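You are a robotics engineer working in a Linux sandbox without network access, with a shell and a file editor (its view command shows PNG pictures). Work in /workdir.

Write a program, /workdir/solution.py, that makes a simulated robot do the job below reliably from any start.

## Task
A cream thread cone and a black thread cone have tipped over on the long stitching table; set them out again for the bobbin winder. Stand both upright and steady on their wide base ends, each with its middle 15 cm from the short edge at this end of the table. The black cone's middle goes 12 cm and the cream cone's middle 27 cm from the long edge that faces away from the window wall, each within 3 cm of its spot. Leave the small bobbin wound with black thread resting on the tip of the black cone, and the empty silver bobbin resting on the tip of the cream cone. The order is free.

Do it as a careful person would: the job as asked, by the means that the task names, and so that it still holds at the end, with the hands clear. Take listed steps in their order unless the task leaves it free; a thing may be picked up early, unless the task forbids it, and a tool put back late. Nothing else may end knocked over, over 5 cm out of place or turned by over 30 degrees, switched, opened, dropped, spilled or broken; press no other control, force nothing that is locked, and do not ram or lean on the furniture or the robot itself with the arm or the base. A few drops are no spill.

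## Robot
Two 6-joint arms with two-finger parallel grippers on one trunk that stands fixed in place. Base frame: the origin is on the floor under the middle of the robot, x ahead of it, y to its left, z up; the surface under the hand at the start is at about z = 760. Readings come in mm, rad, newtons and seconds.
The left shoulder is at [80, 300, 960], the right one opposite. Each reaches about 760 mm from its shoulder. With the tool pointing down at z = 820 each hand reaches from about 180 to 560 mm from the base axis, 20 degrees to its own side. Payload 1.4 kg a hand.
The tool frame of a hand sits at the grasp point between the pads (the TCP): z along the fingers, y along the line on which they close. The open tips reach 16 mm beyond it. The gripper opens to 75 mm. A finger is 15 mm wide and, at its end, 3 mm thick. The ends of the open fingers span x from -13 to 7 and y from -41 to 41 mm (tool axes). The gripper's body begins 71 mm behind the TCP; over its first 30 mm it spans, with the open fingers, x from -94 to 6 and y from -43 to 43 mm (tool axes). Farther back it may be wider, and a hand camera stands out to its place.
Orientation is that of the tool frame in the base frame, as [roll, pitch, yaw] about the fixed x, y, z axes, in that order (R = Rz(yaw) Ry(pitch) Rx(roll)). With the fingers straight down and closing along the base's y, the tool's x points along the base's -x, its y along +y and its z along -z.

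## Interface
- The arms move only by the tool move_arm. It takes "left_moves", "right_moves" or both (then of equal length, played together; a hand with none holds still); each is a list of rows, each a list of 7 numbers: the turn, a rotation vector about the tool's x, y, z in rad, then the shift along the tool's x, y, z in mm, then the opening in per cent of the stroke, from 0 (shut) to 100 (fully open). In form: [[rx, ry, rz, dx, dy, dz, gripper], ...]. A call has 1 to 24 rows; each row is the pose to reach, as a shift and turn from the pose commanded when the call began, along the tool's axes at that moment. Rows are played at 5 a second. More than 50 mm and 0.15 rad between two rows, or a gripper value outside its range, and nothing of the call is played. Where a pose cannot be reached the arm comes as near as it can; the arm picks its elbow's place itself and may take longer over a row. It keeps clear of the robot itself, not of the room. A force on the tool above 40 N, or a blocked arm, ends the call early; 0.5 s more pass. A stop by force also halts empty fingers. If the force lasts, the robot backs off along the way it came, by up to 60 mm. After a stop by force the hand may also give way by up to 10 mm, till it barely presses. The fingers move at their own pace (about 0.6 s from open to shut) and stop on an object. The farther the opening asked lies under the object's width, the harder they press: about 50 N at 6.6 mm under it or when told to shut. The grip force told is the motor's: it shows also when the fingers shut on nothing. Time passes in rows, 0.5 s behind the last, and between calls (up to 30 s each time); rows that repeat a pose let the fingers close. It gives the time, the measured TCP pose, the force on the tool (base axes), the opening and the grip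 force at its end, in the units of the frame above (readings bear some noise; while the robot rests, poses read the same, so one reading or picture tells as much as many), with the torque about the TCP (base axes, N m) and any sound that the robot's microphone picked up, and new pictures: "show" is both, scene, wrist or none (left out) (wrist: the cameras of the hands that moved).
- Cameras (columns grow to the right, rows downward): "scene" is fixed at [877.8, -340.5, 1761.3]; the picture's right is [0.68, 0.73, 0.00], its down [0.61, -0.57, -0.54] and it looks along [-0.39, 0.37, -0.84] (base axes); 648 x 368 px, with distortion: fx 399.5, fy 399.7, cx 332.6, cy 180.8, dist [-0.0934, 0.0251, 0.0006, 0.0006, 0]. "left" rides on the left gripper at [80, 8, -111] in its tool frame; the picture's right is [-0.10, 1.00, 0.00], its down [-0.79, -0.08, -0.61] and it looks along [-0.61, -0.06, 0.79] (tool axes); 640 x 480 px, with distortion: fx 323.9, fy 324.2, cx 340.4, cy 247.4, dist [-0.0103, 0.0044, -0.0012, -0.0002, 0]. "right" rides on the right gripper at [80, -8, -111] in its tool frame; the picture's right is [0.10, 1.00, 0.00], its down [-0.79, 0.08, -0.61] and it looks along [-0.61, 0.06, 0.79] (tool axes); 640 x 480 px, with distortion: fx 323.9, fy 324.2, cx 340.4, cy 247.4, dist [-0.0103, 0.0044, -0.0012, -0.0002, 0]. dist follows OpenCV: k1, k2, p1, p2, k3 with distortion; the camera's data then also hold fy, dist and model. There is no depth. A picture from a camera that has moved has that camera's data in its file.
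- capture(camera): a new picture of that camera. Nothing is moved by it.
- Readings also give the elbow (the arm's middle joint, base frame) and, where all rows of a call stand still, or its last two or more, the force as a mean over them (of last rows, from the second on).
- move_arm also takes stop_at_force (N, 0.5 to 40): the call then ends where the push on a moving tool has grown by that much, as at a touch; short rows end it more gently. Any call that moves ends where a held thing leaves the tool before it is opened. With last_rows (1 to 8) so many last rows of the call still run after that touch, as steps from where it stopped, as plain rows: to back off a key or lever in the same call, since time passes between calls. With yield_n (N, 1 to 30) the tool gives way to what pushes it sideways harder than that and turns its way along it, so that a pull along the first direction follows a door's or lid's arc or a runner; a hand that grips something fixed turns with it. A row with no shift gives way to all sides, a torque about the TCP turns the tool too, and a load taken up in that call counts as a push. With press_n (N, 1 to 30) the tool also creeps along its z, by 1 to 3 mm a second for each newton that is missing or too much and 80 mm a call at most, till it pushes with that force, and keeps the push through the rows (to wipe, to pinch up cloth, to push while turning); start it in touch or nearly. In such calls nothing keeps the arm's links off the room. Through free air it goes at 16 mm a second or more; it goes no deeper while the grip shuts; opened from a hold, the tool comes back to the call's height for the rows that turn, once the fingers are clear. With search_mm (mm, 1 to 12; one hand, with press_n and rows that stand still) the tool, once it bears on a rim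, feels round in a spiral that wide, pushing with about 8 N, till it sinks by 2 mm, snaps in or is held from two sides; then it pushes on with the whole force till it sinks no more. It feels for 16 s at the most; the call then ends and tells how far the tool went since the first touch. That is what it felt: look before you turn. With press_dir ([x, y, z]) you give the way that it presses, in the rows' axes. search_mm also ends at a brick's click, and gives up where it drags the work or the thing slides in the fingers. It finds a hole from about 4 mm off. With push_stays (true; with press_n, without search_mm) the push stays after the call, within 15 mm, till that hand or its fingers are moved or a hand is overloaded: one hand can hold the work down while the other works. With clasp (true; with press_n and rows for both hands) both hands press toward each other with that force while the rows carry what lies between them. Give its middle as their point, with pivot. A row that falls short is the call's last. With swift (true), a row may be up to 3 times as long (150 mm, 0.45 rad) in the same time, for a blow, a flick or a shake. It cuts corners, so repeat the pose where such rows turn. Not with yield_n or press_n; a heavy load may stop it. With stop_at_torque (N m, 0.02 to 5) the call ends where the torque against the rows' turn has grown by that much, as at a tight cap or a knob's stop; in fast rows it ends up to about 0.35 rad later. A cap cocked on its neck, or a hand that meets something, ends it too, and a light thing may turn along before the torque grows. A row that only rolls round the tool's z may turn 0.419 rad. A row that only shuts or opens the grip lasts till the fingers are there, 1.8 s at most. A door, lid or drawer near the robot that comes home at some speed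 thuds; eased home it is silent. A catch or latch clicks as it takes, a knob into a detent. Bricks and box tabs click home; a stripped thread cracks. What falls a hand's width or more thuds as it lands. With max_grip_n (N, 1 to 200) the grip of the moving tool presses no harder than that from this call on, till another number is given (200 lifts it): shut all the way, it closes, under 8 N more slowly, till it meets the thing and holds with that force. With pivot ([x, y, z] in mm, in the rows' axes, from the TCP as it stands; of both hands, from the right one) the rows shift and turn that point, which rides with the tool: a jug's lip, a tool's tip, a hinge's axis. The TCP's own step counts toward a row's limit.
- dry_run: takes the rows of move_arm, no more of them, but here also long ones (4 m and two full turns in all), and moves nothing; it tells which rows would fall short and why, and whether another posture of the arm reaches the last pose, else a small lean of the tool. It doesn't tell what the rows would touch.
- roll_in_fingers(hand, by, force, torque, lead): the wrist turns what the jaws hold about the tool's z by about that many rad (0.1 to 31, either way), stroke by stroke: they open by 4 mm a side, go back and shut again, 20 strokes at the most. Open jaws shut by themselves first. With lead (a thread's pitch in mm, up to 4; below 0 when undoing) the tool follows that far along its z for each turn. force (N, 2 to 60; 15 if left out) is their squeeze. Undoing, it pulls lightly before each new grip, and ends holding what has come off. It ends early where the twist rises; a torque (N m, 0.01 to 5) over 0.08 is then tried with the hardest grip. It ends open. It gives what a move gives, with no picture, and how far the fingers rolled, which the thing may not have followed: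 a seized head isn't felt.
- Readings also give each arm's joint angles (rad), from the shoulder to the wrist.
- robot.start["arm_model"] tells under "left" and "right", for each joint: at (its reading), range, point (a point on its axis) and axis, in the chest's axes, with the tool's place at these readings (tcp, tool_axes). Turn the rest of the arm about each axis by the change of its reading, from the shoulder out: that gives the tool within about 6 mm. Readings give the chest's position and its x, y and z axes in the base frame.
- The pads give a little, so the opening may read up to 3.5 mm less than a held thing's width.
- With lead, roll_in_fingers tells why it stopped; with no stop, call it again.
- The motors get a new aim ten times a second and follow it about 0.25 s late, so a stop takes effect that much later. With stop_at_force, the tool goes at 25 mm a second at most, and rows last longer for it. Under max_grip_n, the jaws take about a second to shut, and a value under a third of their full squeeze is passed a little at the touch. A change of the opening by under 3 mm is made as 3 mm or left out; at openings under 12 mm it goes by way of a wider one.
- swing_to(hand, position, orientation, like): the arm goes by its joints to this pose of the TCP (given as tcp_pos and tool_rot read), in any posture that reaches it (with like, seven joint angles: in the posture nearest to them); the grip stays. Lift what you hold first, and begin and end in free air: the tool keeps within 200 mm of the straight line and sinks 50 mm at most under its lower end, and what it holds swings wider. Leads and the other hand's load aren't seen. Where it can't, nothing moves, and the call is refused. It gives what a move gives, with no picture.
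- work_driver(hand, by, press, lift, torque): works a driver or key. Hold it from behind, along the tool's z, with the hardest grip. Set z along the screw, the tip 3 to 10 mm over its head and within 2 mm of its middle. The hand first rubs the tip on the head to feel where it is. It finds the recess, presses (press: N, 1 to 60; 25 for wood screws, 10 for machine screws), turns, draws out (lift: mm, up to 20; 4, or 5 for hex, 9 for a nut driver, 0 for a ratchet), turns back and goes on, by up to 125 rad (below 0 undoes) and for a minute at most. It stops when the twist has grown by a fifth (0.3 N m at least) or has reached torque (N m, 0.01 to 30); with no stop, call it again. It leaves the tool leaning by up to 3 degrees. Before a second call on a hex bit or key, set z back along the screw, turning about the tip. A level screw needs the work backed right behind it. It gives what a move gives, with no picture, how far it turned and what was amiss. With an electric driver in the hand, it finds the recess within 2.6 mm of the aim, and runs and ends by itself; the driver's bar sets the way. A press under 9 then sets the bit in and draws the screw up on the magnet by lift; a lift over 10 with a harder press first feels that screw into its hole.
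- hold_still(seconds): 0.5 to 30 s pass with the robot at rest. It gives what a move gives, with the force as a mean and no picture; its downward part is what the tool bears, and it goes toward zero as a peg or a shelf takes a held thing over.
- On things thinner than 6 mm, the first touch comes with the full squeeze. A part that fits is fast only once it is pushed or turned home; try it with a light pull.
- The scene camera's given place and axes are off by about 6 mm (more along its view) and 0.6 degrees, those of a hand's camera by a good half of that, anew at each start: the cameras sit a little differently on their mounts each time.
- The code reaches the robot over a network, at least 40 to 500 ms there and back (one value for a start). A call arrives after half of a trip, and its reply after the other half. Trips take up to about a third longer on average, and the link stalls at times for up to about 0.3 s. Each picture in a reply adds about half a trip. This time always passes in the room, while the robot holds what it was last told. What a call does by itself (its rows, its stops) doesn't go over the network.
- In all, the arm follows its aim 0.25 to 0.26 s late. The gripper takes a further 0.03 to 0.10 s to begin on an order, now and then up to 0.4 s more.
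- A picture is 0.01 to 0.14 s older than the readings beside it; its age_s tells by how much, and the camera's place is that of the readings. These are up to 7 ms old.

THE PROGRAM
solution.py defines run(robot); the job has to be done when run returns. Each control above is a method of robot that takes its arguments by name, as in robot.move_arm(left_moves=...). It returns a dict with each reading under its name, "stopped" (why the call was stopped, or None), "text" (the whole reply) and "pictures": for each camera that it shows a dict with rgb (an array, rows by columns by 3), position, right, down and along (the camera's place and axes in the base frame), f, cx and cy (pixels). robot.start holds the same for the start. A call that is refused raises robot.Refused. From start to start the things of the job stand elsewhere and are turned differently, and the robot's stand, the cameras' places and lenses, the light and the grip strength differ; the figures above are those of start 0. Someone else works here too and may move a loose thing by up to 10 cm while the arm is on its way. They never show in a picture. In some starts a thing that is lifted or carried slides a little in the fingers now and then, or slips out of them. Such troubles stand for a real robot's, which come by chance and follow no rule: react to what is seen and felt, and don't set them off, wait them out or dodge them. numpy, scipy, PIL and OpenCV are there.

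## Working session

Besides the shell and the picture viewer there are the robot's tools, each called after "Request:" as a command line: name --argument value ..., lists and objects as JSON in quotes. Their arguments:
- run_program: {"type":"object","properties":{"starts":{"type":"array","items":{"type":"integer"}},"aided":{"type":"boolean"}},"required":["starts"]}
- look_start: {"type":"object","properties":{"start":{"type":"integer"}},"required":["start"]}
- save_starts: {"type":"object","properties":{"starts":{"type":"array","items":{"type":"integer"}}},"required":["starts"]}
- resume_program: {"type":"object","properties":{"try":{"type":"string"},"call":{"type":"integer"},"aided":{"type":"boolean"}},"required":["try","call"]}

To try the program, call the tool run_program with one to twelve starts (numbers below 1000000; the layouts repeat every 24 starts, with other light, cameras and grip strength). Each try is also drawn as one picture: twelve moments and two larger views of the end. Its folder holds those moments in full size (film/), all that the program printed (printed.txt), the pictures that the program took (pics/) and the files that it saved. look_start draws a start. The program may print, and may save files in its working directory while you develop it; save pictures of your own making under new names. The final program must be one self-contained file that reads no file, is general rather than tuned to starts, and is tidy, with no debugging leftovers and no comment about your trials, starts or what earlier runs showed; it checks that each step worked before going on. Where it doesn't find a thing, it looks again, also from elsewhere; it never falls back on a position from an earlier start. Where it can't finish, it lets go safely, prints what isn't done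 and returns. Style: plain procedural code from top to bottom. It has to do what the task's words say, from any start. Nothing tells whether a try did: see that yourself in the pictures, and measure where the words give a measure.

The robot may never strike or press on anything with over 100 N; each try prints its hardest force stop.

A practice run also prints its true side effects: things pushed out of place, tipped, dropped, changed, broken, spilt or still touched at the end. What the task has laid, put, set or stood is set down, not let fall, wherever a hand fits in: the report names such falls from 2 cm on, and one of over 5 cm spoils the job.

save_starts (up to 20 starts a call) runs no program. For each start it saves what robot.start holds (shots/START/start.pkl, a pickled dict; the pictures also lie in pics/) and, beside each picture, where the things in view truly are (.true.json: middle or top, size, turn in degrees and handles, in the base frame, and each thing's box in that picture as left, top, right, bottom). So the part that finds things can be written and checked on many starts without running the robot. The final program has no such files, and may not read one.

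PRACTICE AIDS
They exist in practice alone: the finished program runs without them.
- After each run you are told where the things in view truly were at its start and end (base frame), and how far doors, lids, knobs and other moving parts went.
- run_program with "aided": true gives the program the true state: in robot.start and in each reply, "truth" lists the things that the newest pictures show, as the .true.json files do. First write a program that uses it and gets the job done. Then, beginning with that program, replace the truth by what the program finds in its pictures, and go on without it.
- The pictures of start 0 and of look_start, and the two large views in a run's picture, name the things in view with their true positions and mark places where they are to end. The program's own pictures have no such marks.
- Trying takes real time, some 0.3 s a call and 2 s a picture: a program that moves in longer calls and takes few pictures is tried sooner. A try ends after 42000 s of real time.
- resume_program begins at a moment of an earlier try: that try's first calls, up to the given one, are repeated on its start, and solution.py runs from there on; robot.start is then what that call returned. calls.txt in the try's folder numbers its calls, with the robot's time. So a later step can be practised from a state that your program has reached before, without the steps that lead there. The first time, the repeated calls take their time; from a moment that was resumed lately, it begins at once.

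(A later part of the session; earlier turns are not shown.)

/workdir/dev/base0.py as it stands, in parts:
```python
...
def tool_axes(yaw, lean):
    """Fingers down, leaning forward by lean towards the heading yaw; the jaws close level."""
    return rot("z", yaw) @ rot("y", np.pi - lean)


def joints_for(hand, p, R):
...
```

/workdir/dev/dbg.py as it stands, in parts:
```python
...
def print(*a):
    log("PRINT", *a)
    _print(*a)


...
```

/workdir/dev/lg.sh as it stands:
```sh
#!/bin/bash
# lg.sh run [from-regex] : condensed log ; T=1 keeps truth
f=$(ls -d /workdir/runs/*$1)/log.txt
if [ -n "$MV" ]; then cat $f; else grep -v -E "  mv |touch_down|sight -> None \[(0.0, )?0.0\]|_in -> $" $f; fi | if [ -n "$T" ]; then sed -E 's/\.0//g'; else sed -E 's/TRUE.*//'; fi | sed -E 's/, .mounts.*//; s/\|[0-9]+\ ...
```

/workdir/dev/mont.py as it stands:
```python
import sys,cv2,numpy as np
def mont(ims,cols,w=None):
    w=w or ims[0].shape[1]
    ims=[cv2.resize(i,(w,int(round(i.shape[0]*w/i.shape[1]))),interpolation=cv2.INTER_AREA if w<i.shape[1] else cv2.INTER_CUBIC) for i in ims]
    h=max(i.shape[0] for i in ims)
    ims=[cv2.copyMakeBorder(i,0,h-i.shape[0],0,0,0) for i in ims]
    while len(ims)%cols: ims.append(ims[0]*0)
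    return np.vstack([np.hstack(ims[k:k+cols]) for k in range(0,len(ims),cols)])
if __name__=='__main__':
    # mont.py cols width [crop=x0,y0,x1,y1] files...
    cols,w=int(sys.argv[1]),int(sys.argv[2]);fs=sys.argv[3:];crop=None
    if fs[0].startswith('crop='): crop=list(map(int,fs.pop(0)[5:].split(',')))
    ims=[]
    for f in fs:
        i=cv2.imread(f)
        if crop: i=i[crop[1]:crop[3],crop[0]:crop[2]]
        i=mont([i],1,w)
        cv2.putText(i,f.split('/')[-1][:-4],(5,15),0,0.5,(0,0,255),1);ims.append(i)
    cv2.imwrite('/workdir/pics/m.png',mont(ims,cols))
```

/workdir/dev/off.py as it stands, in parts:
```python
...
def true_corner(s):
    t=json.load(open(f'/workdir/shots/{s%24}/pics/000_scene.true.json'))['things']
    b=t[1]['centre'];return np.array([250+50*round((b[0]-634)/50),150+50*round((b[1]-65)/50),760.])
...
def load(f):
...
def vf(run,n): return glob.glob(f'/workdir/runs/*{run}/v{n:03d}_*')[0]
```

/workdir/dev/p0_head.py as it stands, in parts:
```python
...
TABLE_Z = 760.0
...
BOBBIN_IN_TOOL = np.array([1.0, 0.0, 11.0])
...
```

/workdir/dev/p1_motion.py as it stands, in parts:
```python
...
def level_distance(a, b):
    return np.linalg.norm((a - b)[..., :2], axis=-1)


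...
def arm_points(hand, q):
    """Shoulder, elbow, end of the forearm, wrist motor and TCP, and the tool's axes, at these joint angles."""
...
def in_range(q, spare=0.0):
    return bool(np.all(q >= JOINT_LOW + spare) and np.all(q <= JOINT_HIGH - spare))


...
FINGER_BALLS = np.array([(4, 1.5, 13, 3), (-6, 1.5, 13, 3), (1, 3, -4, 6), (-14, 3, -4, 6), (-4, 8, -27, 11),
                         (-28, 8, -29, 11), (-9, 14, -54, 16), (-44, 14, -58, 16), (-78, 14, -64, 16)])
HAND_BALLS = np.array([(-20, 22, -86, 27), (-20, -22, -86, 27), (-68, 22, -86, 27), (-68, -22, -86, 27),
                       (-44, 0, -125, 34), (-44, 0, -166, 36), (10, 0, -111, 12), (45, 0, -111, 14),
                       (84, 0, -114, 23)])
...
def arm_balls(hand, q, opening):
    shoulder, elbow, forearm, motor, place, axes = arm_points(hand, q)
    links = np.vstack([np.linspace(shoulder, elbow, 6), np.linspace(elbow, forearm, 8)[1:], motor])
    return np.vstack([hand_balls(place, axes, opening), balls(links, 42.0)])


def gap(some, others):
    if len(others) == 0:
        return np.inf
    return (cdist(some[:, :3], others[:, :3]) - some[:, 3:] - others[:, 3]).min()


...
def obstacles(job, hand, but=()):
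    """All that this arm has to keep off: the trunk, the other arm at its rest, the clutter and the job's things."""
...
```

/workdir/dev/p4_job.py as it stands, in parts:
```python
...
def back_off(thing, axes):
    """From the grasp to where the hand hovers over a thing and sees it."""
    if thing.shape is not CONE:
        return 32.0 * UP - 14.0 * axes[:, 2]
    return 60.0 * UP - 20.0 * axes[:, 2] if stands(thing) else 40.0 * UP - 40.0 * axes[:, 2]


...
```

View /workdir/pics/m.png

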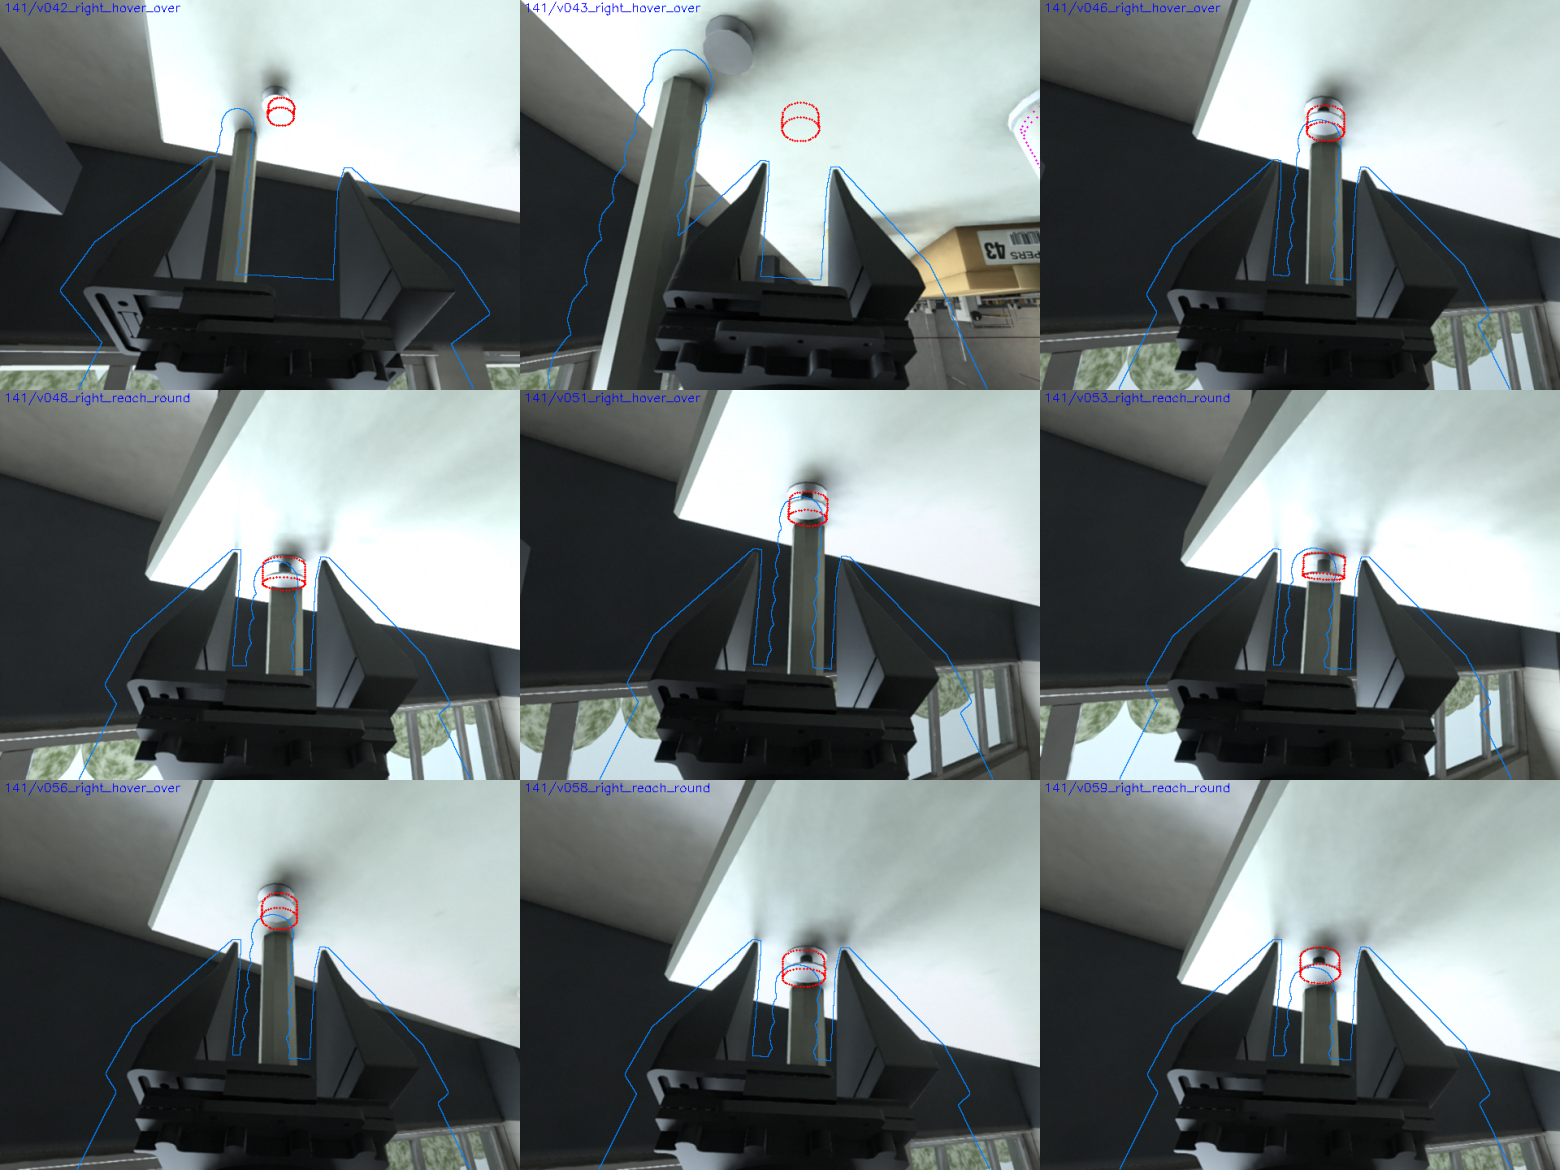

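```bash
cd /workdir/dev; T=1 W=250 ./lg.sh 020_start145 2>/dev/null | grep -E "attend_to|PRINT|plan_grasp|name_by|hover_over" | sed -E 's/thread \[(397|401|633|634)[^;]*;//g' | cut -c1-210 | head -90; grep EXTRA ../runs/020_start145/log.txt | sed -E 's/F \[[^]]*\]//' | cut -c1-300 | head -20
```

```text
[25] attend_to === black
[25] plan_grasp -> black ['spot'] left cost -3.30 [615.1 111.6 780.8] head 2 lean 45 op 75 room 19
[38]   LOOK 4 left hover_over [21] TRUE   empty  [658, -236, 766] 0; bobbin [583, 73, 765] 0
[38] plan_grasp -> black ['spot'] left cost -3.60 [621.3 105.8 798.4] head 2 lean 45 op 75 room 26
[44]   LOOK 5 left hover_over [12] TRUE   empty  [658, -236, 766] 0; bobbin [583, 73, 765] 0
[88] attend_to === cream
[88] plan_grasp -> cream ['spot'] right cost -3.41 [625.4 -10.  802.1] head 2 lean 45 op 75 room 36
[94]   LOOK 15 right hover_over [7] TRUE   empty  [658, -236, 766] 0; bobbin [583, 73, 765] 0
[94] plan_grasp -> cream ['spot'] right cost -3.66 [613.9  -1.4 791.6] head 3 lean 45 op 75 room 30
[100]   LOOK 16 right hover_over [4] TRUE   empty  [658, -236, 766] 0; bobbin [583, 73, 765] 0
[117] PRINT Setback: the right arm stopped: stopped in row 12 (right hand): the held thing left the tool; the commanded pose is now the measured one.
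[119] attend_to === cream
[122] plan_grasp -> cream ['spot', 'aside'] right cost -3.57 [562.2 -22.7 791.7] head 19 lean 45 op 75 room 30
[129]   LOOK 21 right hover_over [10] TRUE thread [578, -16, 787] 96;  empty  [658, -236, 766] 0; bobbin [583, 73, 765] 0
[129] plan_grasp -> cream ['spot', 'aside'] right cost -3.56 [563.1 -23.5 791.1] head 20 lean 45 op 75 room 29
[137]   LOOK 22 right hover_over [1] TRUE thread [578, -16, 787] 96;  empty  [658, -236, 766] 0; bobbin [583, 73, 765] 0
[173] attend_to === wound
[173] plan_grasp -> wound ['tip', 'aside'] right cost -0.75 [ 651.7 -229.1  787.1] head -12 lean 30 op 48 room 8
[178]   LOOK 30 right hover_over [3] TRUE   empty  [658, -236, 766] 0; bobbin [583, 73, 765] 0
[178] plan_grasp -> wound ['tip', 'aside'] right cost -14 [ 645.6 -235.7  779.3] head -12 lean 30 op 48 room 6
[183]   LOOK 31 right hover_over [14] TRUE   empty  [711, -283, 766] 0; bobbin [583, 73, 765] 0; thread [1034, -240, 822] 0
[183] PRINT Setback: the wound bobbin is not where it was.
[187] attend_to === empty
[187] plan_grasp -> empty ['tip', 'aside'] left cost -1.65 [590.8  83.  765.6] head -24 lean 30 op 48 room 39
[196]   LOOK 32 left hover_over [19] TRUE   empty  [711, -283, 766] 0; bobbin [583, 73, 765] 0
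[196] plan_grasp -> empty ['tip', 'aside'] left cost -1.90 [587.7  58.5 775.2] head 12 lean 30 op 48 room 23
[202]   LOOK 33 left hover_over [5] TRUE   empty  [711, -283, 766] 0; bobbin [583, 73, 765] 0
[222] name_by_feel -> ('empty', 22.9, 'wound')
[249] attend_to === empty
[258] PRINT Setback: there is no room to take the empty bobbin.
[258] attend_to === empty
[262] plan_grasp -> empty ['tip', 'aside'] right cost -0.16 [ 695.5 -277.6  779.7] head -24 lean 45 op 48 room -3
[266]   LOOK 45 right hover_over [2] TRUE   empty  [711, -283, 766] 0; bobbin [403, 72, 890] 0
[266] plan_grasp -> empty ['tip', 'aside'] right cost -0.20 [ 695.6 -277.4  779. ] head -24 lean 45 op 48 room -3
[270]   LOOK 46 right hover_over [18] TRUE   empty  [711, -283, 766] 0; bobbin [403, 72, 890] 0; thread [1034, -240, 822] 0
[280] PRINT Setback: the right arm stopped: stopped in row 6 (right hand): the arm was blocked (forearm on something outside); the commanded pose is now the measured one.
[283] attend_to === empty
[283] plan_grasp -> empty ['tip', 'aside'] right cost 0.56 [ 704.8 -283.   772.8] head -24 lean 45 op 48 room -7
[286]   LOOK 48 right hover_over [10] TRUE   empty  [711, -283, 766] 0; bobbin [403, 72, 890] 0; thread [1034, -240, 822] 0
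[286] plan_grasp -> empty ['tip', 'aside'] right cost -0.14 [ 695.4 -273.8  779.9] head -24 lean 45 op 48 room -1
[290]   LOOK 49 right hover_over [8] TRUE   empty  [711, -283, 766] 0; bobbin [403, 72, 890] 0; thread [1034, -240, 822] 0
[346] PRINT Setback: the fingers do not get round the empty bobbin.
[351] attend_to === empty
[351] plan_grasp -> empty ['tip', 'aside'] right cost 0.97 [ 706.7 -284.6  773.5] head -24 lean 45 op 48 room -8
[355]   LOOK 56 right hover_over [6] TRUE   empty  [713, -283, 766] 0; bobbin [403, 72, 890] 0; thread [1034, -240, 822] 0
[355] plan_grasp -> empty ['tip', 'aside'] right cost 0.15 [ 697.2 -274.   779.7] head -24 lean 45 op 48 room -2
[360]   LOOK 57 right hover_over [13] TRUE   empty  [713, -283, 766] 0; bobbin [403, 72, 890] 0; thread [1034, -240, 822] 0
[370] PRINT Setback: the right arm stopped: stopped in row 5 (right hand): the arm was blocked; the commanded pose is now the measured one.
[372] attend_to === empty
[372] plan_grasp -> empty ['tip', 'aside'] right cost 0.50 [ 706.6 -283.6  773.1] head -24 lean 45 op 48 room -7
[376]   LOOK 59 right hover_over [7] TRUE   empty  [713, -283, 766] 0; bobbin [403, 72, 890] 0; thread [1034, -240, 822] 0
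[376] plan_grasp -> empty ['tip', 'aside'] right cost -0.33 [ 696.7 -273.7  780.3] head -24 lean 45 op 48 room -1
[381]   LOOK 60 right hover_over [14] TRUE   empty  [713, -283, 766] 0; bobbin [403, 72, 890] 0; thread [1034, -240, 822] 0
[391] PRINT Setback: the right arm stopped: stopped in row 5 (right hand): the arm was blocked; the commanded pose is now the measured one.
[394] attend_to === empty
[394] plan_grasp -> empty ['tip', 'aside'] right cost 0.67 [ 706.1 -283.4  773.2] head -24 lean 45 op 48 room -7
[397]   LOOK 62 right hover_over [11] TRUE   empty  [713, -283, 766] 0; bobbin [403, 72, 890] 0; thread [1034, -240, 822] 0
[397] plan_grasp -> empty ['tip', 'aside'] right cost -0.16 [ 695.8 -273.3  780.7] head -24 lean 45 op 48 room -1
[402]   LOOK 63 right hover_over [14] TRUE   empty  [713, -283, 766] 0; bobbin [403, 72, 890] 0; thread [1034, -240, 822] 0
[458] PRINT Setback: the fingers do not get round the empty bobbin.
[463] attend_to === empty
[463] PRINT Setback: there is no room to take the empty bobbin.
[480] PRINT Not done: the empty bobbin is not in its place.
[270|520]       mv right 8 at [ 687.2 -270.9  827.7] defl [-1.2  3.8  9.7]  q2 0.92 op 48.1 0.1 ('EXTRA', {'the right forearm leant on something, up to 7 N': ''})
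[273|526]       mv right 1 at [ 697.8 -265.2  823.1] defl [ 4.  13.1 29.4]  q2 0.89 op 48.1 0.1 ('EXTRA', {'the right forearm leant on something, up to 20 N': ''})
[274|528]       mv right 1 at [ 698.9 -264.2  821.4] defl [ 7.  17.6 33.4]  q2 0.88 op 48.1 0.0 ('EXTRA', {'the right forearm leant on something, up to 17 N': ''})
[275|529]       mv right 1 at [ 696.3 -263.8  814.1] defl [ 8.6 18.3 32.1]  q2 0.89 op 48.1 0.0 ('EXTRA', {'the right forearm leant on something, up to 20 N': ''})
[276|530]       mv right 1 at [ 694.8 -263.1  812. ] defl [ 6.5 18.7 28.2]  q2 0.89 op 48.1 0.1 ('EXTRA', {'the right forearm leant on something, up to 16 N': ''})
[276|532]       mv right 1 at [ 694.8 -263.1  811.8] defl [ 6.  18.5 28.7]  q2 0.89 op 48.1 0.0 ('EXTRA', {'the right forearm leant on something, up to 13 N': ''})
[280|540]       mv right 1 at [ 704.7 -253.8  805.6] defl [ 0.1  0.9 -0.1]  q2 0.81 op 48.1 0.0 ('EXTRA', {'stops so far': 1})
[283|543]       mv right 1 at [ 695.5 -254.4  862.1] defl [ -2.1   0.4 -13. ]  q2 0.81 op 48.1 0.0 ('EXTRA', {'stops so far': 1})
[286|547]       mv right 7 at [ 594.9 -217.5  896. ] defl [ 2.3 -0.4 -7.3]  q2 1.34 op 75.1 0.0 ('EXTRA', {'stops so far': 1})
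[290|556]       mv right 8 at [ 687.6 -269.4  827.1] defl [-0.7  1.8  8.3]  q2 0.90 op 48.1 0.0 ('EXTRA', {'the right forearm leant on something, up to 4 N': '', 'stops so far': 1})
[293|562]       mv right 1 at [ 698.3 -264.2  823. ] defl [ 4.7 13.2 29.2]  q2 0.88 op 48.1 0.1 ('EXTRA', {'the right forearm leant on something, up to 18 N': '', 'stops so far': 1})
[294|564]       mv right 1 at [ 697.9 -263.4  815.6] defl [ 8.5 18.4 32.2]  q2 0.88 op 48.1 0.1 ('EXTRA', {'the right forearm leant on something, up to 23 N': '', 'stops so far': 1})
[295|565]       mv right 1 at [ 693.6 -263.6  809.7] defl [ 8.4 18.2 30. ]  q2 0.89 op 48.1 0.0 ('EXTRA', {'the right forearm leant on something, up to 17 N': '', 'stops so far': 1})
[296|566]       mv right 1 at [ 696.  -263.1  811.4] defl [ 6.6 18.5 27. ]  q2 0.89 op 48.1 0.0 ('EXTRA', {'the right forearm leant on something, up to 15 N': '', 'stops so far': 1})
[297|568]       mv right 1 at [ 694.5 -263.1  810.2] defl [ 6.6 18.4 26.8]  q2 0.89 op 48.1 0.1 ('EXTRA', {'the right forearm leant on something, up to 14 N': '', 'stops so far': 1})
[300|577]       mv right 1 at [ 710.8 -253.6  795.7] defl [ 6.9 31.  30.2]  q2 0.74 op 48.1 0.1 ('EXTRA', {'the right forearm leant on something, up to 30 N': '', 'stops so far': 1})
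[301|578]       mv right 1 at [ 710.7 -255.6  787.6] defl [ 9.7 31.5 33. ]  q2 0.76 op 48.1 0.1 ('EXTRA', {'the right forearm leant on something, up to 20 N': '', 'stops so far': 1})
[302|580]       mv right 1 at [ 715.1 -253.1  787.5] defl [ 9.7 31.  33.2]  q2 0.73 op 48.1 0.0 ('EXTRA', {'the right forearm leant on something, up to 19 N': '', 'stops so far': 1})
[306|590]       mv right 1 at [ 705.7 -257.4  789.8] defl [ 6.5 27.6 -5.9]  q2 0.77 op 48.1 0.0 ('EXTRA', {'the right forearm leant on something, up to 24 N': '', 'stops so far': 1})
[306|592]       mv right 1 at [ 697.4 -256.8  784.7] defl [ -0.6  28.3 -13.4]  q2 0.80 op 48.1 0.1 ('EXTRA', {'the right forearm leant on something, up to 19 N': '', 'stops so far': 1})
```

View /workdir/runs/020_start145/film.png

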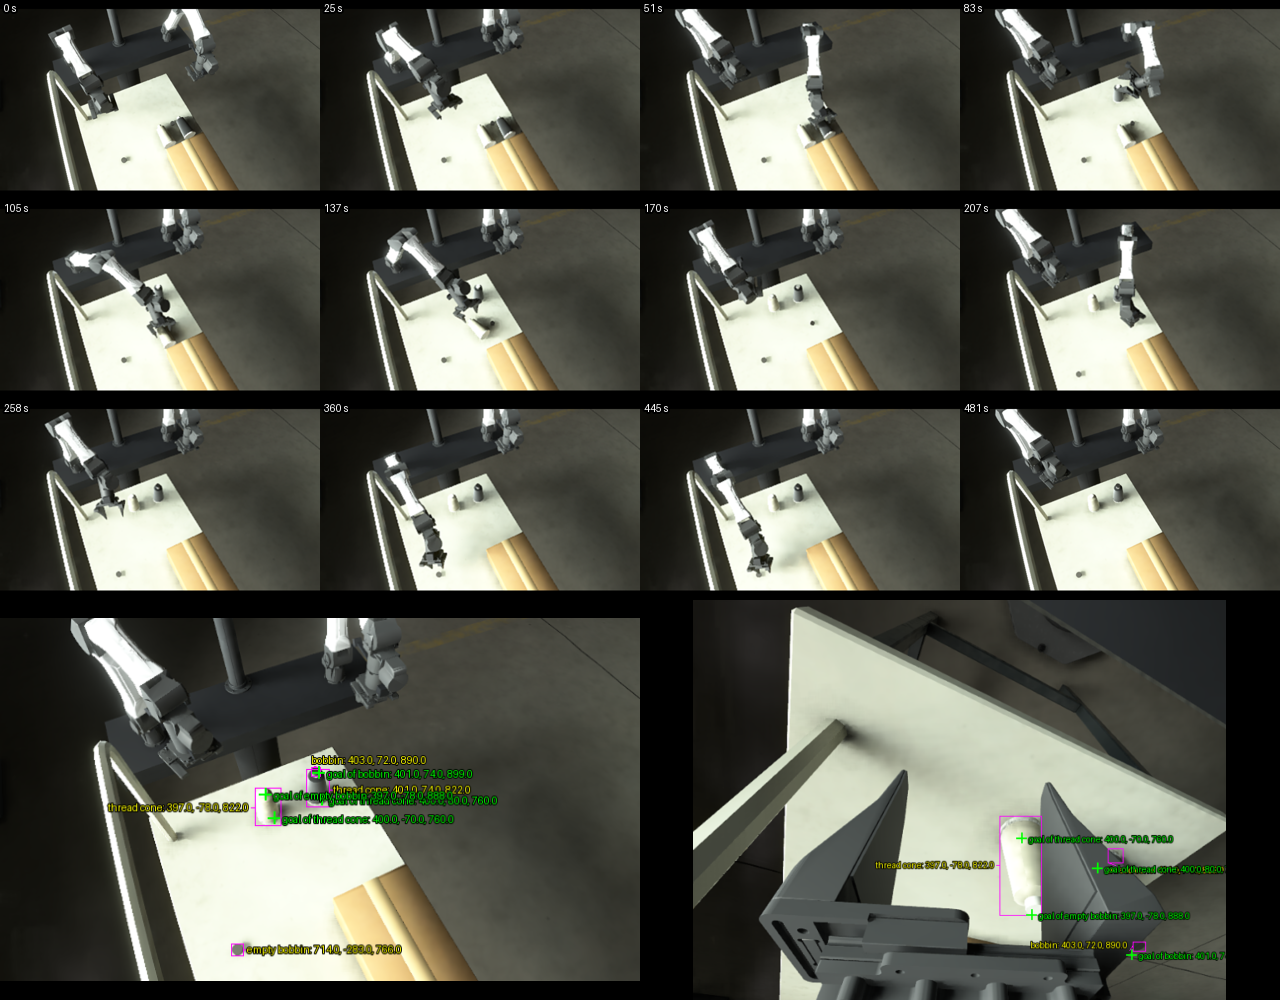

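```bash
cd /workdir/dev; export OMP_NUM_THREADS=1 OPENBLAS_NUM_THREADS=1; grep -l "leant" ../runs/*/log.txt; cat > t69.py <<'EOF'
from off import *
rows=[]
for f in sorted(glob.glob('/workdir/runs/0[12]*/v*right*.pkl')):
    d=pickle.load(open(f,'rb'));r=d['job']['reply'];s=int(f.split('start')[1].split('/')[0].split('_')[0])
    if 'right_joint angles' not in r: continue
    q=np.array(r['right_joint angles']);pts=arm_points('right',q)
    post=true_corner(s)+[100,-557,0]
    line=np.vstack([np.linspace(pts[0],pts[1],30),np.linspace(pts[1],pts[2],30)])
    dist=level_distance(line,post)
    lean=[k for k in r if 'leant' in k]
    if dist.min()<125 or lean: rows.append((dist.min(),f.split('/')[-2][4:],f.split('/')[-1][:4],dist.argmin(),q.round(2).tolist(),np.array(r['right_elbow']).round(),(d['job']['corner']-true_corner(s))[:2].round() if d['job']['corner'] is not None else None,[k[-12:] for k in lean]))
for r in sorted(rows,key=lambda r:r[0]):
    if r[0]<112 or r[-1]: print('%.0f'%r[0],*r[1:])
EOF
python3 t69.py | cut -c1-170 | head -90
```

```text
../runs/020_start145/log.txt
90 start145 v046 34 [0.12, 1.09, 0.0, 0.92, 0.4, 1.94, 0.39] [ 312. -271. 1082.] [-4.  2.] ['g, up to 7 N']
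91 start145 v049 34 [0.12, 1.1, 0.0, 0.9, 0.42, 1.94, 0.4] [ 314. -270. 1080.] [-4.  2.] ['g, up to 4 N']
91 start145 v063 34 [0.12, 1.1, 0.0, 0.9, 0.43, 1.94, 0.4] [ 314. -269. 1080.] [-4.  2.] []
91 start145 v057 34 [0.12, 1.11, 0.0, 0.89, 0.42, 1.94, 0.4] [ 314. -269. 1078.] [-4.  2.] []
91 start145 v060 34 [0.12, 1.11, 0.0, 0.87, 0.43, 1.94, 0.4] [ 315. -269. 1077.] [-4.  2.] ['g, up to 5 N']
93 start145 v047 33 [0.13, 1.15, 0.0, 0.88, 0.38, 1.93, 0.39] [ 319. -267. 1069.] [-4.  2.] [', up to 13 N']
93 start145 v050 33 [0.13, 1.15, 0.0, 0.89, 0.37, 1.93, 0.39] [ 319. -267. 1069.] [-4.  2.] [', up to 14 N']
93 start145 v061 33 [0.13, 1.15, 0.0, 0.87, 0.38, 1.93, 0.39] [ 319. -267. 1069.] [-4.  2.] [', up to 15 N']
93 start145 v064 33 [0.13, 1.16, 0.0, 0.87, 0.38, 1.93, 0.39] [ 320. -267. 1066.] [-4.  2.] [', up to 13 N']
93 start145 v058 33 [0.13, 1.16, 0.0, 0.87, 0.38, 1.93, 0.39] [ 320. -267. 1065.] [-4.  2.] [', up to 15 N']
95 start145 v067 31 [0.13, 1.28, 0.0, 0.71, 0.39, 1.92, 0.38] [ 330. -263. 1036.] [-4.  2.] [', up to 21 N']
95 start145 v052 31 [0.13, 1.29, 0.0, 0.72, 0.35, 1.92, 0.38] [ 331. -263. 1034.] [-4.  2.] [', up to 19 N']
95 start145 v054 31 [0.13, 1.29, 0.0, 0.71, 0.38, 1.92, 0.38] [ 331. -263. 1033.] [-4.  2.] [', up to 20 N']
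95 start145 v069 31 [0.13, 1.3, 0.0, 0.7, 0.38, 1.92, 0.38] [ 332. -263. 1032.] [-4.  2.] [', up to 19 N']
95 start145 v055 31 [0.13, 1.3, 0.0, 0.7, 0.38, 1.92, 0.37] [ 332. -263. 1031.] [-4.  2.] [', up to 20 N']
95 start145 v068 31 [0.13, 1.31, 0.0, 0.68, 0.39, 1.92, 0.37] [ 332. -263. 1029.] [-4.  2.] [', up to 22 N']
96 start121 v041 33 [0.14, 1.13, 0.0, 0.83, 0.68, 1.74, 0.3] [ 317. -265. 1071.] [-0. -9.] []
96 start121 v042 32 [0.14, 1.18, 0.0, 0.84, 0.61, 1.74, 0.3] [ 322. -264. 1059.] [-0. -9.] []
96 start145 v051 31 [0.14, 1.28, 0.0, 0.73, 0.36, 1.92, 0.38] [ 330. -263. 1035.] [-4.  2.] [', up to 19 N']
96 start145 v065 31 [0.14, 1.29, 0.0, 0.72, 0.37, 1.92, 0.38] [ 331. -263. 1034.] [-4.  2.] [', up to 19 N']
96 start145 v053 31 [0.14, 1.29, 0.0, 0.71, 0.37, 1.92, 0.38] [ 331. -263. 1033.] [-4.  2.] [', up to 17 N']
96 start145 v066 31 [0.14, 1.3, 0.0, 0.71, 0.35, 1.92, 0.37] [ 332. -263. 1032.] [-4.  2.] [', up to 18 N']
96 start121 v040 34 [0.14, 1.08, 0.0, 0.83, 0.73, 1.74, 0.3] [ 311. -265. 1084.] [-0. -9.] []
96 start121 v043 33 [0.14, 1.14, 0.0, 0.8, 0.68, 1.74, 0.3] [ 318. -264. 1069.] [-0. -9.] []
97 start145 v031 34 [0.14, 1.08, 0.0, 0.83, 0.72, 1.74, 0.31] [ 311. -264. 1084.] [-4.  2.] []
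97 start125 v050 59 [-0.04, 0.65, 0.0, 1.32, 0.67, 1.42, -0.26] [ 241. -306. 1169.] [ -5. -33.] []
99 start121 v034 41 [0.15, 0.87, 0.0, 1.42, 1.29, 0.48, 1.09] [ 280. -267. 1130.] [ 7. -2.] []
100 start125 v085 59 [-0.03, 0.63, 0.0, 1.85, 0.43, 1.46, -0.44] [ 236. -306. 1173.] [ -6. -32.] []
100 start121 v032 38 [0.15, 0.93, 0.0, 1.48, 1.17, 0.52, 1.1] [ 289. -265. 1118.] [ 3. -7.] []
100 start125 v084 59 [-0.04, 0.62, 0.0, 1.87, 0.42, 1.46, -0.44] [ 233. -306. 1175.] [ -6. -32.] []
103 start141 v010 41 [0.16, 0.88, 0.0, 1.2, 0.87, 1.78, 0.84] [ 280. -264. 1129.] [-3.  1.] []
103 start125 v068 59 [-0.06, 0.57, 0.0, 1.34, 0.72, 1.54, -0.05] [ 222. -310. 1183.] [ -5. -33.] []
104 start62 v005 48 [0.16, 0.75, 0.0, 1.06, 0.85, 1.78, 0.37] [ 258. -267. 1153.] [25. -7.] []
106 start123 v041 48 [-0.0, 0.79, 0.0, 1.47, 0.6, 2.02, 0.97] [ 268. -301. 1146.] [-2. -5.] []
106 start123 v040 53 [-0.0, 0.73, 0.0, 1.48, 0.65, 2.02, 0.98] [ 256. -301. 1157.] [-2. -5.] []
106 start135 v038 35 [-0.0, 1.1, 0.0, 0.94, 0.84, 1.52, -0.2] [ 315. -300. 1080.] [9. 7.] []
107 start135 v037 36 [0.0, 1.07, 0.0, 0.9, 0.93, 1.51, -0.21] [ 311. -300. 1087.] [9. 7.] []
107 start120 v090 52 [0.0, 0.74, 0.0, 1.68, 0.43, 2.03, 0.98] [ 258. -300. 1155.] [  5. -11.] []
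108 start120 v060 58 [0.0, 0.68, 0.0, 1.69, 0.5, 2.02, 0.98] [ 246. -300. 1166.] [  5. -11.] []
108 start135 v040 35 [0.0, 1.1, 0.0, 0.83, 0.96, 1.52, -0.2] [ 315. -299. 1080.] [9. 7.] []
108 start120 v080 53 [0.0, 0.73, 0.0, 1.69, 0.44, 2.02, 0.98] [ 256. -299. 1157.] [  5. -11.] []
108 start120 v070 53 [0.0, 0.73, 0.0, 1.69, 0.43, 2.03, 0.98] [ 257. -299. 1156.] [  5. -11.] []
108 start125 v086 59 [-0.04, 0.57, 0.0, 1.81, 0.53, 1.46, -0.44] [ 222. -306. 1182.] [ -6. -32.] []
108 start120 v069 59 [0.0, 0.67, 0.0, 1.7, 0.5, 2.03, 0.99] [ 244. -299. 1167.] [  5. -11.] []
108 start135 v039 35 [0.0, 1.12, 0.0, 0.9, 0.87, 1.52, -0.2] [ 318. -299. 1075.] [9. 7.] []
108 start120 v089 59 [0.0, 0.66, 0.0, 1.7, 0.49, 2.03, 0.99] [ 243. -299. 1168.] [  5. -11.] []
109 start135 v036 37 [0.01, 1.03, 0.0, 0.85, 1.0, 1.52, -0.2] [ 306. -298. 1097.] [9. 7.] []
109 start120 v079 59 [0.01, 0.67, 0.0, 1.7, 0.5, 2.02, 0.99] [ 243. -299. 1167.] [  5. -11.] []
109 start106 v021 48 [0.16, 0.91, 0.0, 1.14, 1.32, 0.69, 1.15] [ 286. -264. 1122.] [10. -5.] []
109 start106 v019 46 [0.16, 0.96, 0.0, 1.21, 1.19, 0.74, 1.14] [ 294. -263. 1110.] [ 5. -4.] []
110 start144 v051 48 [0.01, 0.79, 0.0, 1.57, 0.61, 2.07, 1.22] [ 268. -298. 1145.] [-2. -1.] []
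110 start144 v052 51 [0.01, 0.75, 0.0, 1.53, 0.71, 2.07, 1.22] [ 259. -298. 1154.] [-2. -1.] []
110 start137 v010 56 [0.01, 0.69, 0.0, 1.54, 0.63, 1.54, -0.05] [ 248. -298. 1163.] [  5. -12.] []
110 start132 v041 59 [0.0, 0.62, 0.0, 1.87, 0.4, 1.52, -0.2] [ 233. -299. 1175.] [-2. -5.] []
110 start137 v041 52 [0.01, 0.74, 0.0, 1.51, 0.65, 1.52, -0.19] [ 258. -297. 1155.] [ 3. -4.] []
110 start137 v040 48 [0.01, 0.78, 0.0, 1.55, 0.56, 1.52, -0.19] [ 266. -297. 1147.] [ 3. -4.] []
111 start134 v018 41 [0.19, 0.85, 0.0, 1.45, 1.17, 0.74, 1.15] [ 274. -258. 1134.] [-0. -8.] []
111 start120 v059 59 [0.0, 0.6, 0.0, 1.68, 0.58, 2.02, 0.98] [ 230. -300. 1178.] [  5. -11.] []
111 start125 v083 59 [-0.03, 0.56, 0.0, 1.85, 0.49, 1.46, -0.44] [ 220. -305. 1184.] [ -6. -32.] []
112 start137 v038 49 [0.02, 0.77, 0.0, 1.5, 0.61, 1.52, -0.19] [ 264. -297. 1149.] [ 3. -4.] []
112 start137 v039 47 [0.02, 0.8, 0.0, 1.52, 0.56, 1.52, -0.19] [ 269. -296. 1144.] [ 3. -4.] []
112 start129 v045 55 [0.02, 0.71, 0.0, 1.66, 0.6, 1.38, -0.8] [ 251. -297. 1161.] [ 0. -3.] []
112 start129 v044 59 [0.02, 0.66, 0.0, 1.63, 0.67, 1.38, -0.8] [ 242. -297. 1169.] [ 0. -3.] []
```

```bash
cd /workdir/dev; export OMP_NUM_THREADS=1 OPENBLAS_NUM_THREADS=1; cat > t70.py <<'EOF'
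from off import *
job,v,T=load(vf('020_start145',47))
th=job.things['empty'];print(th.centre,th.axis,job.corner)
hand='right';around=obstacles(job,hand,['empty'])
for heading,lean in product(np.radians(np.arange(-72,1,6)),np.radians((38,45,52,58,64,70))):
    axes=tool_axes(heading,lean);place=th.centre-axes@BOBBIN_IN_TOOL
    qs=[joints_for(hand,place+s*back_off(th,axes),axes) for s in (0,.4,1)]
    if not all(in_range(q,0.04) for q in qs): continue
    body=arm_balls(hand,qs[0],48.);fingers=2*len(FINGER_BALLS);gr,links=np.split(body,[fingers+len(HAND_BALLS)])
    print('%4.0f %3.0f'%(np.degrees(heading),np.degrees(lean)),'table %.0f'%(np.min(body[fingers:,2]-body[fingers:,3])-TABLE_Z),'post %.0f'%(gap(links,job.rail)+67),'around %.0f'%gap(body,around),qs[0].round(2).tolist())
EOF
python3 t70.py;  T=1 W=250 ./lg.sh 020_start153 2>/dev/null | grep -E "attend_to|PRINT|plan_grasp|name_by|hover_over" | sed -E 's/thread \[(397|401|633|634)[^;]*;//g' | cut -c1-210 | head -70
```

```text
[ 702.7 -281.1  769.3] [0. 0. 1.] [246.5 201.5 760. ]
 -54  64 table -34 post 121 around 40 [0.23, 1.45, 0.55, 0.47, 0.98, 0.81]
 -54  70 table -49 post 126 around 41 [0.25, 1.4, 0.74, 0.21, 1.06, 0.71]
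 -48  58 table -18 post 111 around 41 [0.2, 1.35, 0.7, 0.41, 0.82, 0.73]
 -48  64 table -34 post 117 around 41 [0.22, 1.3, 0.87, 0.18, 0.9, 0.66]
 -48  70 table -49 post 122 around 41 [0.24, 1.29, 0.99, -0.06, 0.97, 0.56]
 -42  52 table -2 post 102 around 41 [0.17, 1.31, 0.72, 0.43, 0.66, 0.66]
 -42  58 table -18 post 108 around 41 [0.19, 1.25, 0.92, 0.2, 0.74, 0.61]
 -42  64 table -34 post 113 around 41 [0.21, 1.23, 1.05, -0.02, 0.81, 0.54]
 -42  70 table -49 post 118 around 41 [0.22, 1.23, 1.15, -0.25, 0.87, 0.45]
 -36  45 table 16 post 92 around 41 [0.13, 1.36, 0.58, 0.58, 0.51, 0.59]
 -36  52 table -2 post 99 around 41 [0.15, 1.23, 0.89, 0.28, 0.59, 0.55]
 -36  58 table -18 post 104 around 41 [0.17, 1.19, 1.06, 0.05, 0.65, 0.5]
 -36  64 table -34 post 109 around 41 [0.19, 1.18, 1.18, -0.17, 0.71, 0.44]
 -36  70 table -49 post 113 around 41 [0.2, 1.19, 1.27, -0.39, 0.77, 0.36]
 -30  45 table 16 post 89 around 41 [0.12, 1.28, 0.75, 0.44, 0.44, 0.48]
 -30  52 table -2 post 95 around 41 [0.14, 1.18, 1.01, 0.16, 0.5, 0.45]
 -30  58 table -18 post 100 around 41 [0.15, 1.15, 1.17, -0.07, 0.56, 0.4]
 -30  64 table -34 post 104 around 41 [0.17, 1.14, 1.28, -0.28, 0.61, 0.35]
 -30  70 table -49 post 108 around 41 [0.18, 1.15, 1.36, -0.5, 0.66, 0.28]
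 -24  45 table 16 post 86 around 41 [0.1, 1.23, 0.85, 0.35, 0.36, 0.39]
 -24  52 table -2 post 90 around 41 [0.12, 1.14, 1.1, 0.07, 0.42, 0.35]
 -24  58 table -18 post 93 around 41 [0.13, 1.11, 1.25, -0.16, 0.46, 0.32]
 -24  64 table -34 post 97 around 41 [0.15, 1.11, 1.36, -0.37, 0.5, 0.27]
 -24  70 table -49 post 101 around 41 [0.16, 1.13, 1.43, -0.58, 0.54, 0.22]
 -18  38 table 34 post 77 around 41 [0.07, 1.37, 0.49, 0.65, 0.23, 0.31]
 -18  45 table 16 post 82 around 41 [0.09, 1.19, 0.93, 0.28, 0.28, 0.29]
 -18  52 table -2 post 84 around 41 [0.1, 1.12, 1.16, -0.0, 0.32, 0.26]
 -18  58 table -18 post 87 around 41 [0.11, 1.09, 1.3, -0.22, 0.36, 0.24]
 -18  64 table -34 post 90 around 41 [0.12, 1.09, 1.41, -0.44, 0.39, 0.2]
 -18  70 table -49 post 93 around 41 [0.13, 1.11, 1.49, -0.64, 0.42, 0.16]
 -12  38 table 34 post 73 around 41 [0.06, 1.33, 0.59, 0.58, 0.16, 0.21]
 -12  45 table 16 post 77 around 41 [0.07, 1.17, 0.98, 0.23, 0.2, 0.2]
 -12  52 table -2 post 78 around 41 [0.08, 1.1, 1.2, -0.05, 0.23, 0.18]
 -12  58 table -18 post 80 around 41 [0.09, 1.07, 1.35, -0.27, 0.25, 0.16]
 -12  64 table -34 post 82 around 41 [0.09, 1.07, 1.45, -0.48, 0.27, 0.14]
 -12  70 table -49 post 84 around 41 [0.1, 1.09, 1.53, -0.69, 0.29, 0.11]
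  -6  38 table 34 post 70 around 41 [0.05, 1.31, 0.64, 0.54, 0.09, 0.12]
  -6  45 table 16 post 71 around 41 [0.05, 1.16, 1.01, 0.2, 0.11, 0.11]
  -6  52 table -2 post 72 around 41 [0.06, 1.09, 1.23, -0.08, 0.13, 0.1]
  -6  58 table -18 post 73 around 41 [0.06, 1.06, 1.37, -0.3, 0.14, 0.09]
  -6  64 table -34 post 75 around 41 [0.07, 1.06, 1.48, -0.51, 0.15, 0.08]
  -6  70 table -49 post 76 around 41 [0.07, 1.08, 1.55, -0.71, 0.16, 0.06]
   0  38 table 34 post 66 around 41 [0.03, 1.3, 0.66, 0.52, 0.02, 0.03]
   0  45 table 16 post 66 around 41 [0.03, 1.15, 1.02, 0.19, 0.02, 0.02]
   0  52 table -2 post 66 around 41 [0.04, 1.08, 1.24, -0.09, 0.03, 0.02]
   0  58 table -18 post 67 around 41 [0.04, 1.06, 1.38, -0.31, 0.03, 0.02]
   0  64 table -34 post 67 around 41 [0.04, 1.06, 1.49, -0.52, 0.03, 0.02]
   0  70 table -49 post 67 around 41 [0.04, 1.08, 1.56, -0.73, 0.04, 0.01]
[24] attend_to === black
[24] PRINT Setback: there is no room to take the black cone.
[24] attend_to === cream
[39] plan_grasp -> cream ['spot'] left cost -2.93 [650.4  10.6 795.4] head 15 lean 48 op 75 room 29
[53]   LOOK 6 left hover_over [3] TRUE thread [621, -9, 786] 95;  empty  [682, -76, 766] 0; bobbin [531, -12, 765] 0
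[53] plan_grasp -> cream ['spot'] right cost -30 [605.2 -13.1 788.1] head 15 lean 45 op 75 room 9
[67]   LOOK 7 right hover_over [1] TRUE thread [621, -9, 786] 95;  empty  [682, -76, 766] 0; bobbin [531, -12, 765] 0
[67] plan_grasp -> cream ['spot'] right cost -3.31 [615.2  11.3 812.9] head 16 lean 45 op 75 room 13
[74]   LOOK 8 right hover_over [2] TRUE thread [621, -9, 786] 95;  empty  [682, -76, 766] 0; bobbin [531, -12, 765] 0
[114] attend_to === black
[114] plan_grasp -> black ['spot', 'aside'] left cost -3.45 [622.9  90.9 815.1] head 2 lean 45 op 75 room 41
[119]   LOOK 16 left hover_over [3] TRUE thread [404, -114, 822] 0;  empty  [682, -76, 766] 0; bobbin [531, -12, 765] 0
[119] plan_grasp -> black ['spot', 'aside'] left cost -3.65 [618.   67.1 787.3] head 3 lean 45 op 75 room 26
[125]   LOOK 17 left hover_over [1] TRUE thread [404, -114, 822] 0;  empty  [682, -76, 766] 0; bobbin [531, -12, 765] 0
[171] attend_to === wound
[171] plan_grasp -> wound ['tip', 'aside'] left cost -1.69 [546.2  17.7 782.6] head -36 lean 23 op 48 room 32
[177]   LOOK 27 left hover_over [2] TRUE thread [404, -114, 822] 0; thread [408, 23, 822] 0; empty  [682, -76, 766] 0; bobbin [531, -12, 765] 0
[177] plan_grasp -> wound ['tip', 'aside'] left cost -1.82 [529.6 -16.6 765.3] head 12 lean 30 op 48 room 17
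[183]   LOOK 28 left hover_over [1] TRUE thread [404, -114, 822] 0; thread [408, 23, 822] 0; empty  [682, -76, 766] 0; bobbin [531, -12, 765] 0
[201] name_by_feel -> ('wound', 23, 'wound')
[234] attend_to === empty
[234] PRINT Setback: there is no room to take the empty bobbin.
[234] attend_to === empty
[250] PRINT Setback: there is no room to take the empty bobbin.
[250] attend_to === empty
[255] plan_grasp -> empty ['tip', 'aside'] right cost 0.43 [683.7 -63.5 810.7] head 24 lean 45 op 48 room 11
[259]   LOOK 42 right hover_over [2] TRUE thread [404, -114, 822] 0; thread [408, 23, 822] 0; empty  [682, -76, 766] 0; bobbin [408, 21, 890] 0; thread [993, -290, 822] 0
[259] plan_grasp -> empty ['tip', 'aside'] right cost -0.27 [683.  -71.2 806.3] head 24 lean 45 op 48 room 18
[266]   LOOK 43 right hover_over [95, 23] TRUE thread [404, -114, 822] 0; thread [408, 23, 822] 0; empty  [682, -76, 766] 0; bobbin [408, 21, 890] 0; thread [993, -290, 822] 0
[276] PRINT Setback: the right arm stopped: stopped in row 9 (right hand): the force on the tool passed its limit at 40 N (the readings are from after the stop); the commanded pose is now the measured one.
[278] attend_to === empty
[278] PRINT Setback: there is no room to take the empty bobbin.
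[281] attend_to === empty
[288] plan_grasp -> empty ['tip', 'aside'] right cost 0.67 [684.9 -61.9 812.6] head 24 lean 45 op 48 room 9
[292]   LOOK 46 right hover_over [2] TRUE thread [404, -114, 822] 0; thread [408, 23, 822] 0; empty  [682, -76, 766] 0; bobbin [408, 21, 890] 0; thread [993, -290, 822] 0
[292] plan_grasp -> empty ['tip', 'aside'] right cost -0.57 [682.4 -71.6 806.4] head 24 lean 45 op 48 room 19
[300]   LOOK 47 right hover_over [58, 6] TRUE thread [404, -114, 822] 0; thread [408, 23, 822] 0; empty  [682, -76, 766] 0; bobbin [408, 21, 890] 0; thread [993, -290, 822] 0
[307] PRINT Setback: the right arm stopped: stopped in row 8 (right hand): the force on the tool passed its limit at 40 N (the readings are from after the stop); the commanded pose is now the measured one.
[310] attend_to === empty
[310] PRINT Setback: there is no room to take the empty bobbin.
[315] PRINT While drawing back: the right arm stopped: stopped in row 9 (right hand): the force on the tool passed its limit at 40 N (the readings are from after the stop); the commanded pose is now the measure
[315] attend_to === empty
[325] PRINT Setback: there is no room to take the empty bobbin.
[325] attend_to === empty
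[330] plan_grasp -> empty ['tip', 'aside'] right cost 0.28 [684.2 -63.6 810.5] head 24 lean 45 op 48 room 11
[334]   LOOK 52 right hover_over [2] TRUE thread [404, -114, 822] 0; thread [408, 23, 822] 0; empty  [682, -76, 766] 0; bobbin [408, 21, 890] 0; thread [993, -290, 822] 0
[334] plan_grasp -> empty ['tip', 'aside'] right cost -0.41 [683.6 -71.3 806.2] head 24 lean 45 op 48 room 18
[343]   LOOK 53 right hover_over [92, 74, 3] TRUE thread [404, -114, 822] 0; thread [408, 23, 822] 0; empty  [682, -76, 766] 0; bobbin [408, 21, 890] 0; thread [993, -290, 822] 0
[350] PRINT Setback: the right arm stopped: stopped in row 8 (right hand): the force on the tool passed its limit at 40 N (the readings are from after the stop); the commanded pose is now the measured one.
[368] PRINT Not done: the empty bobbin is not in its place.
```

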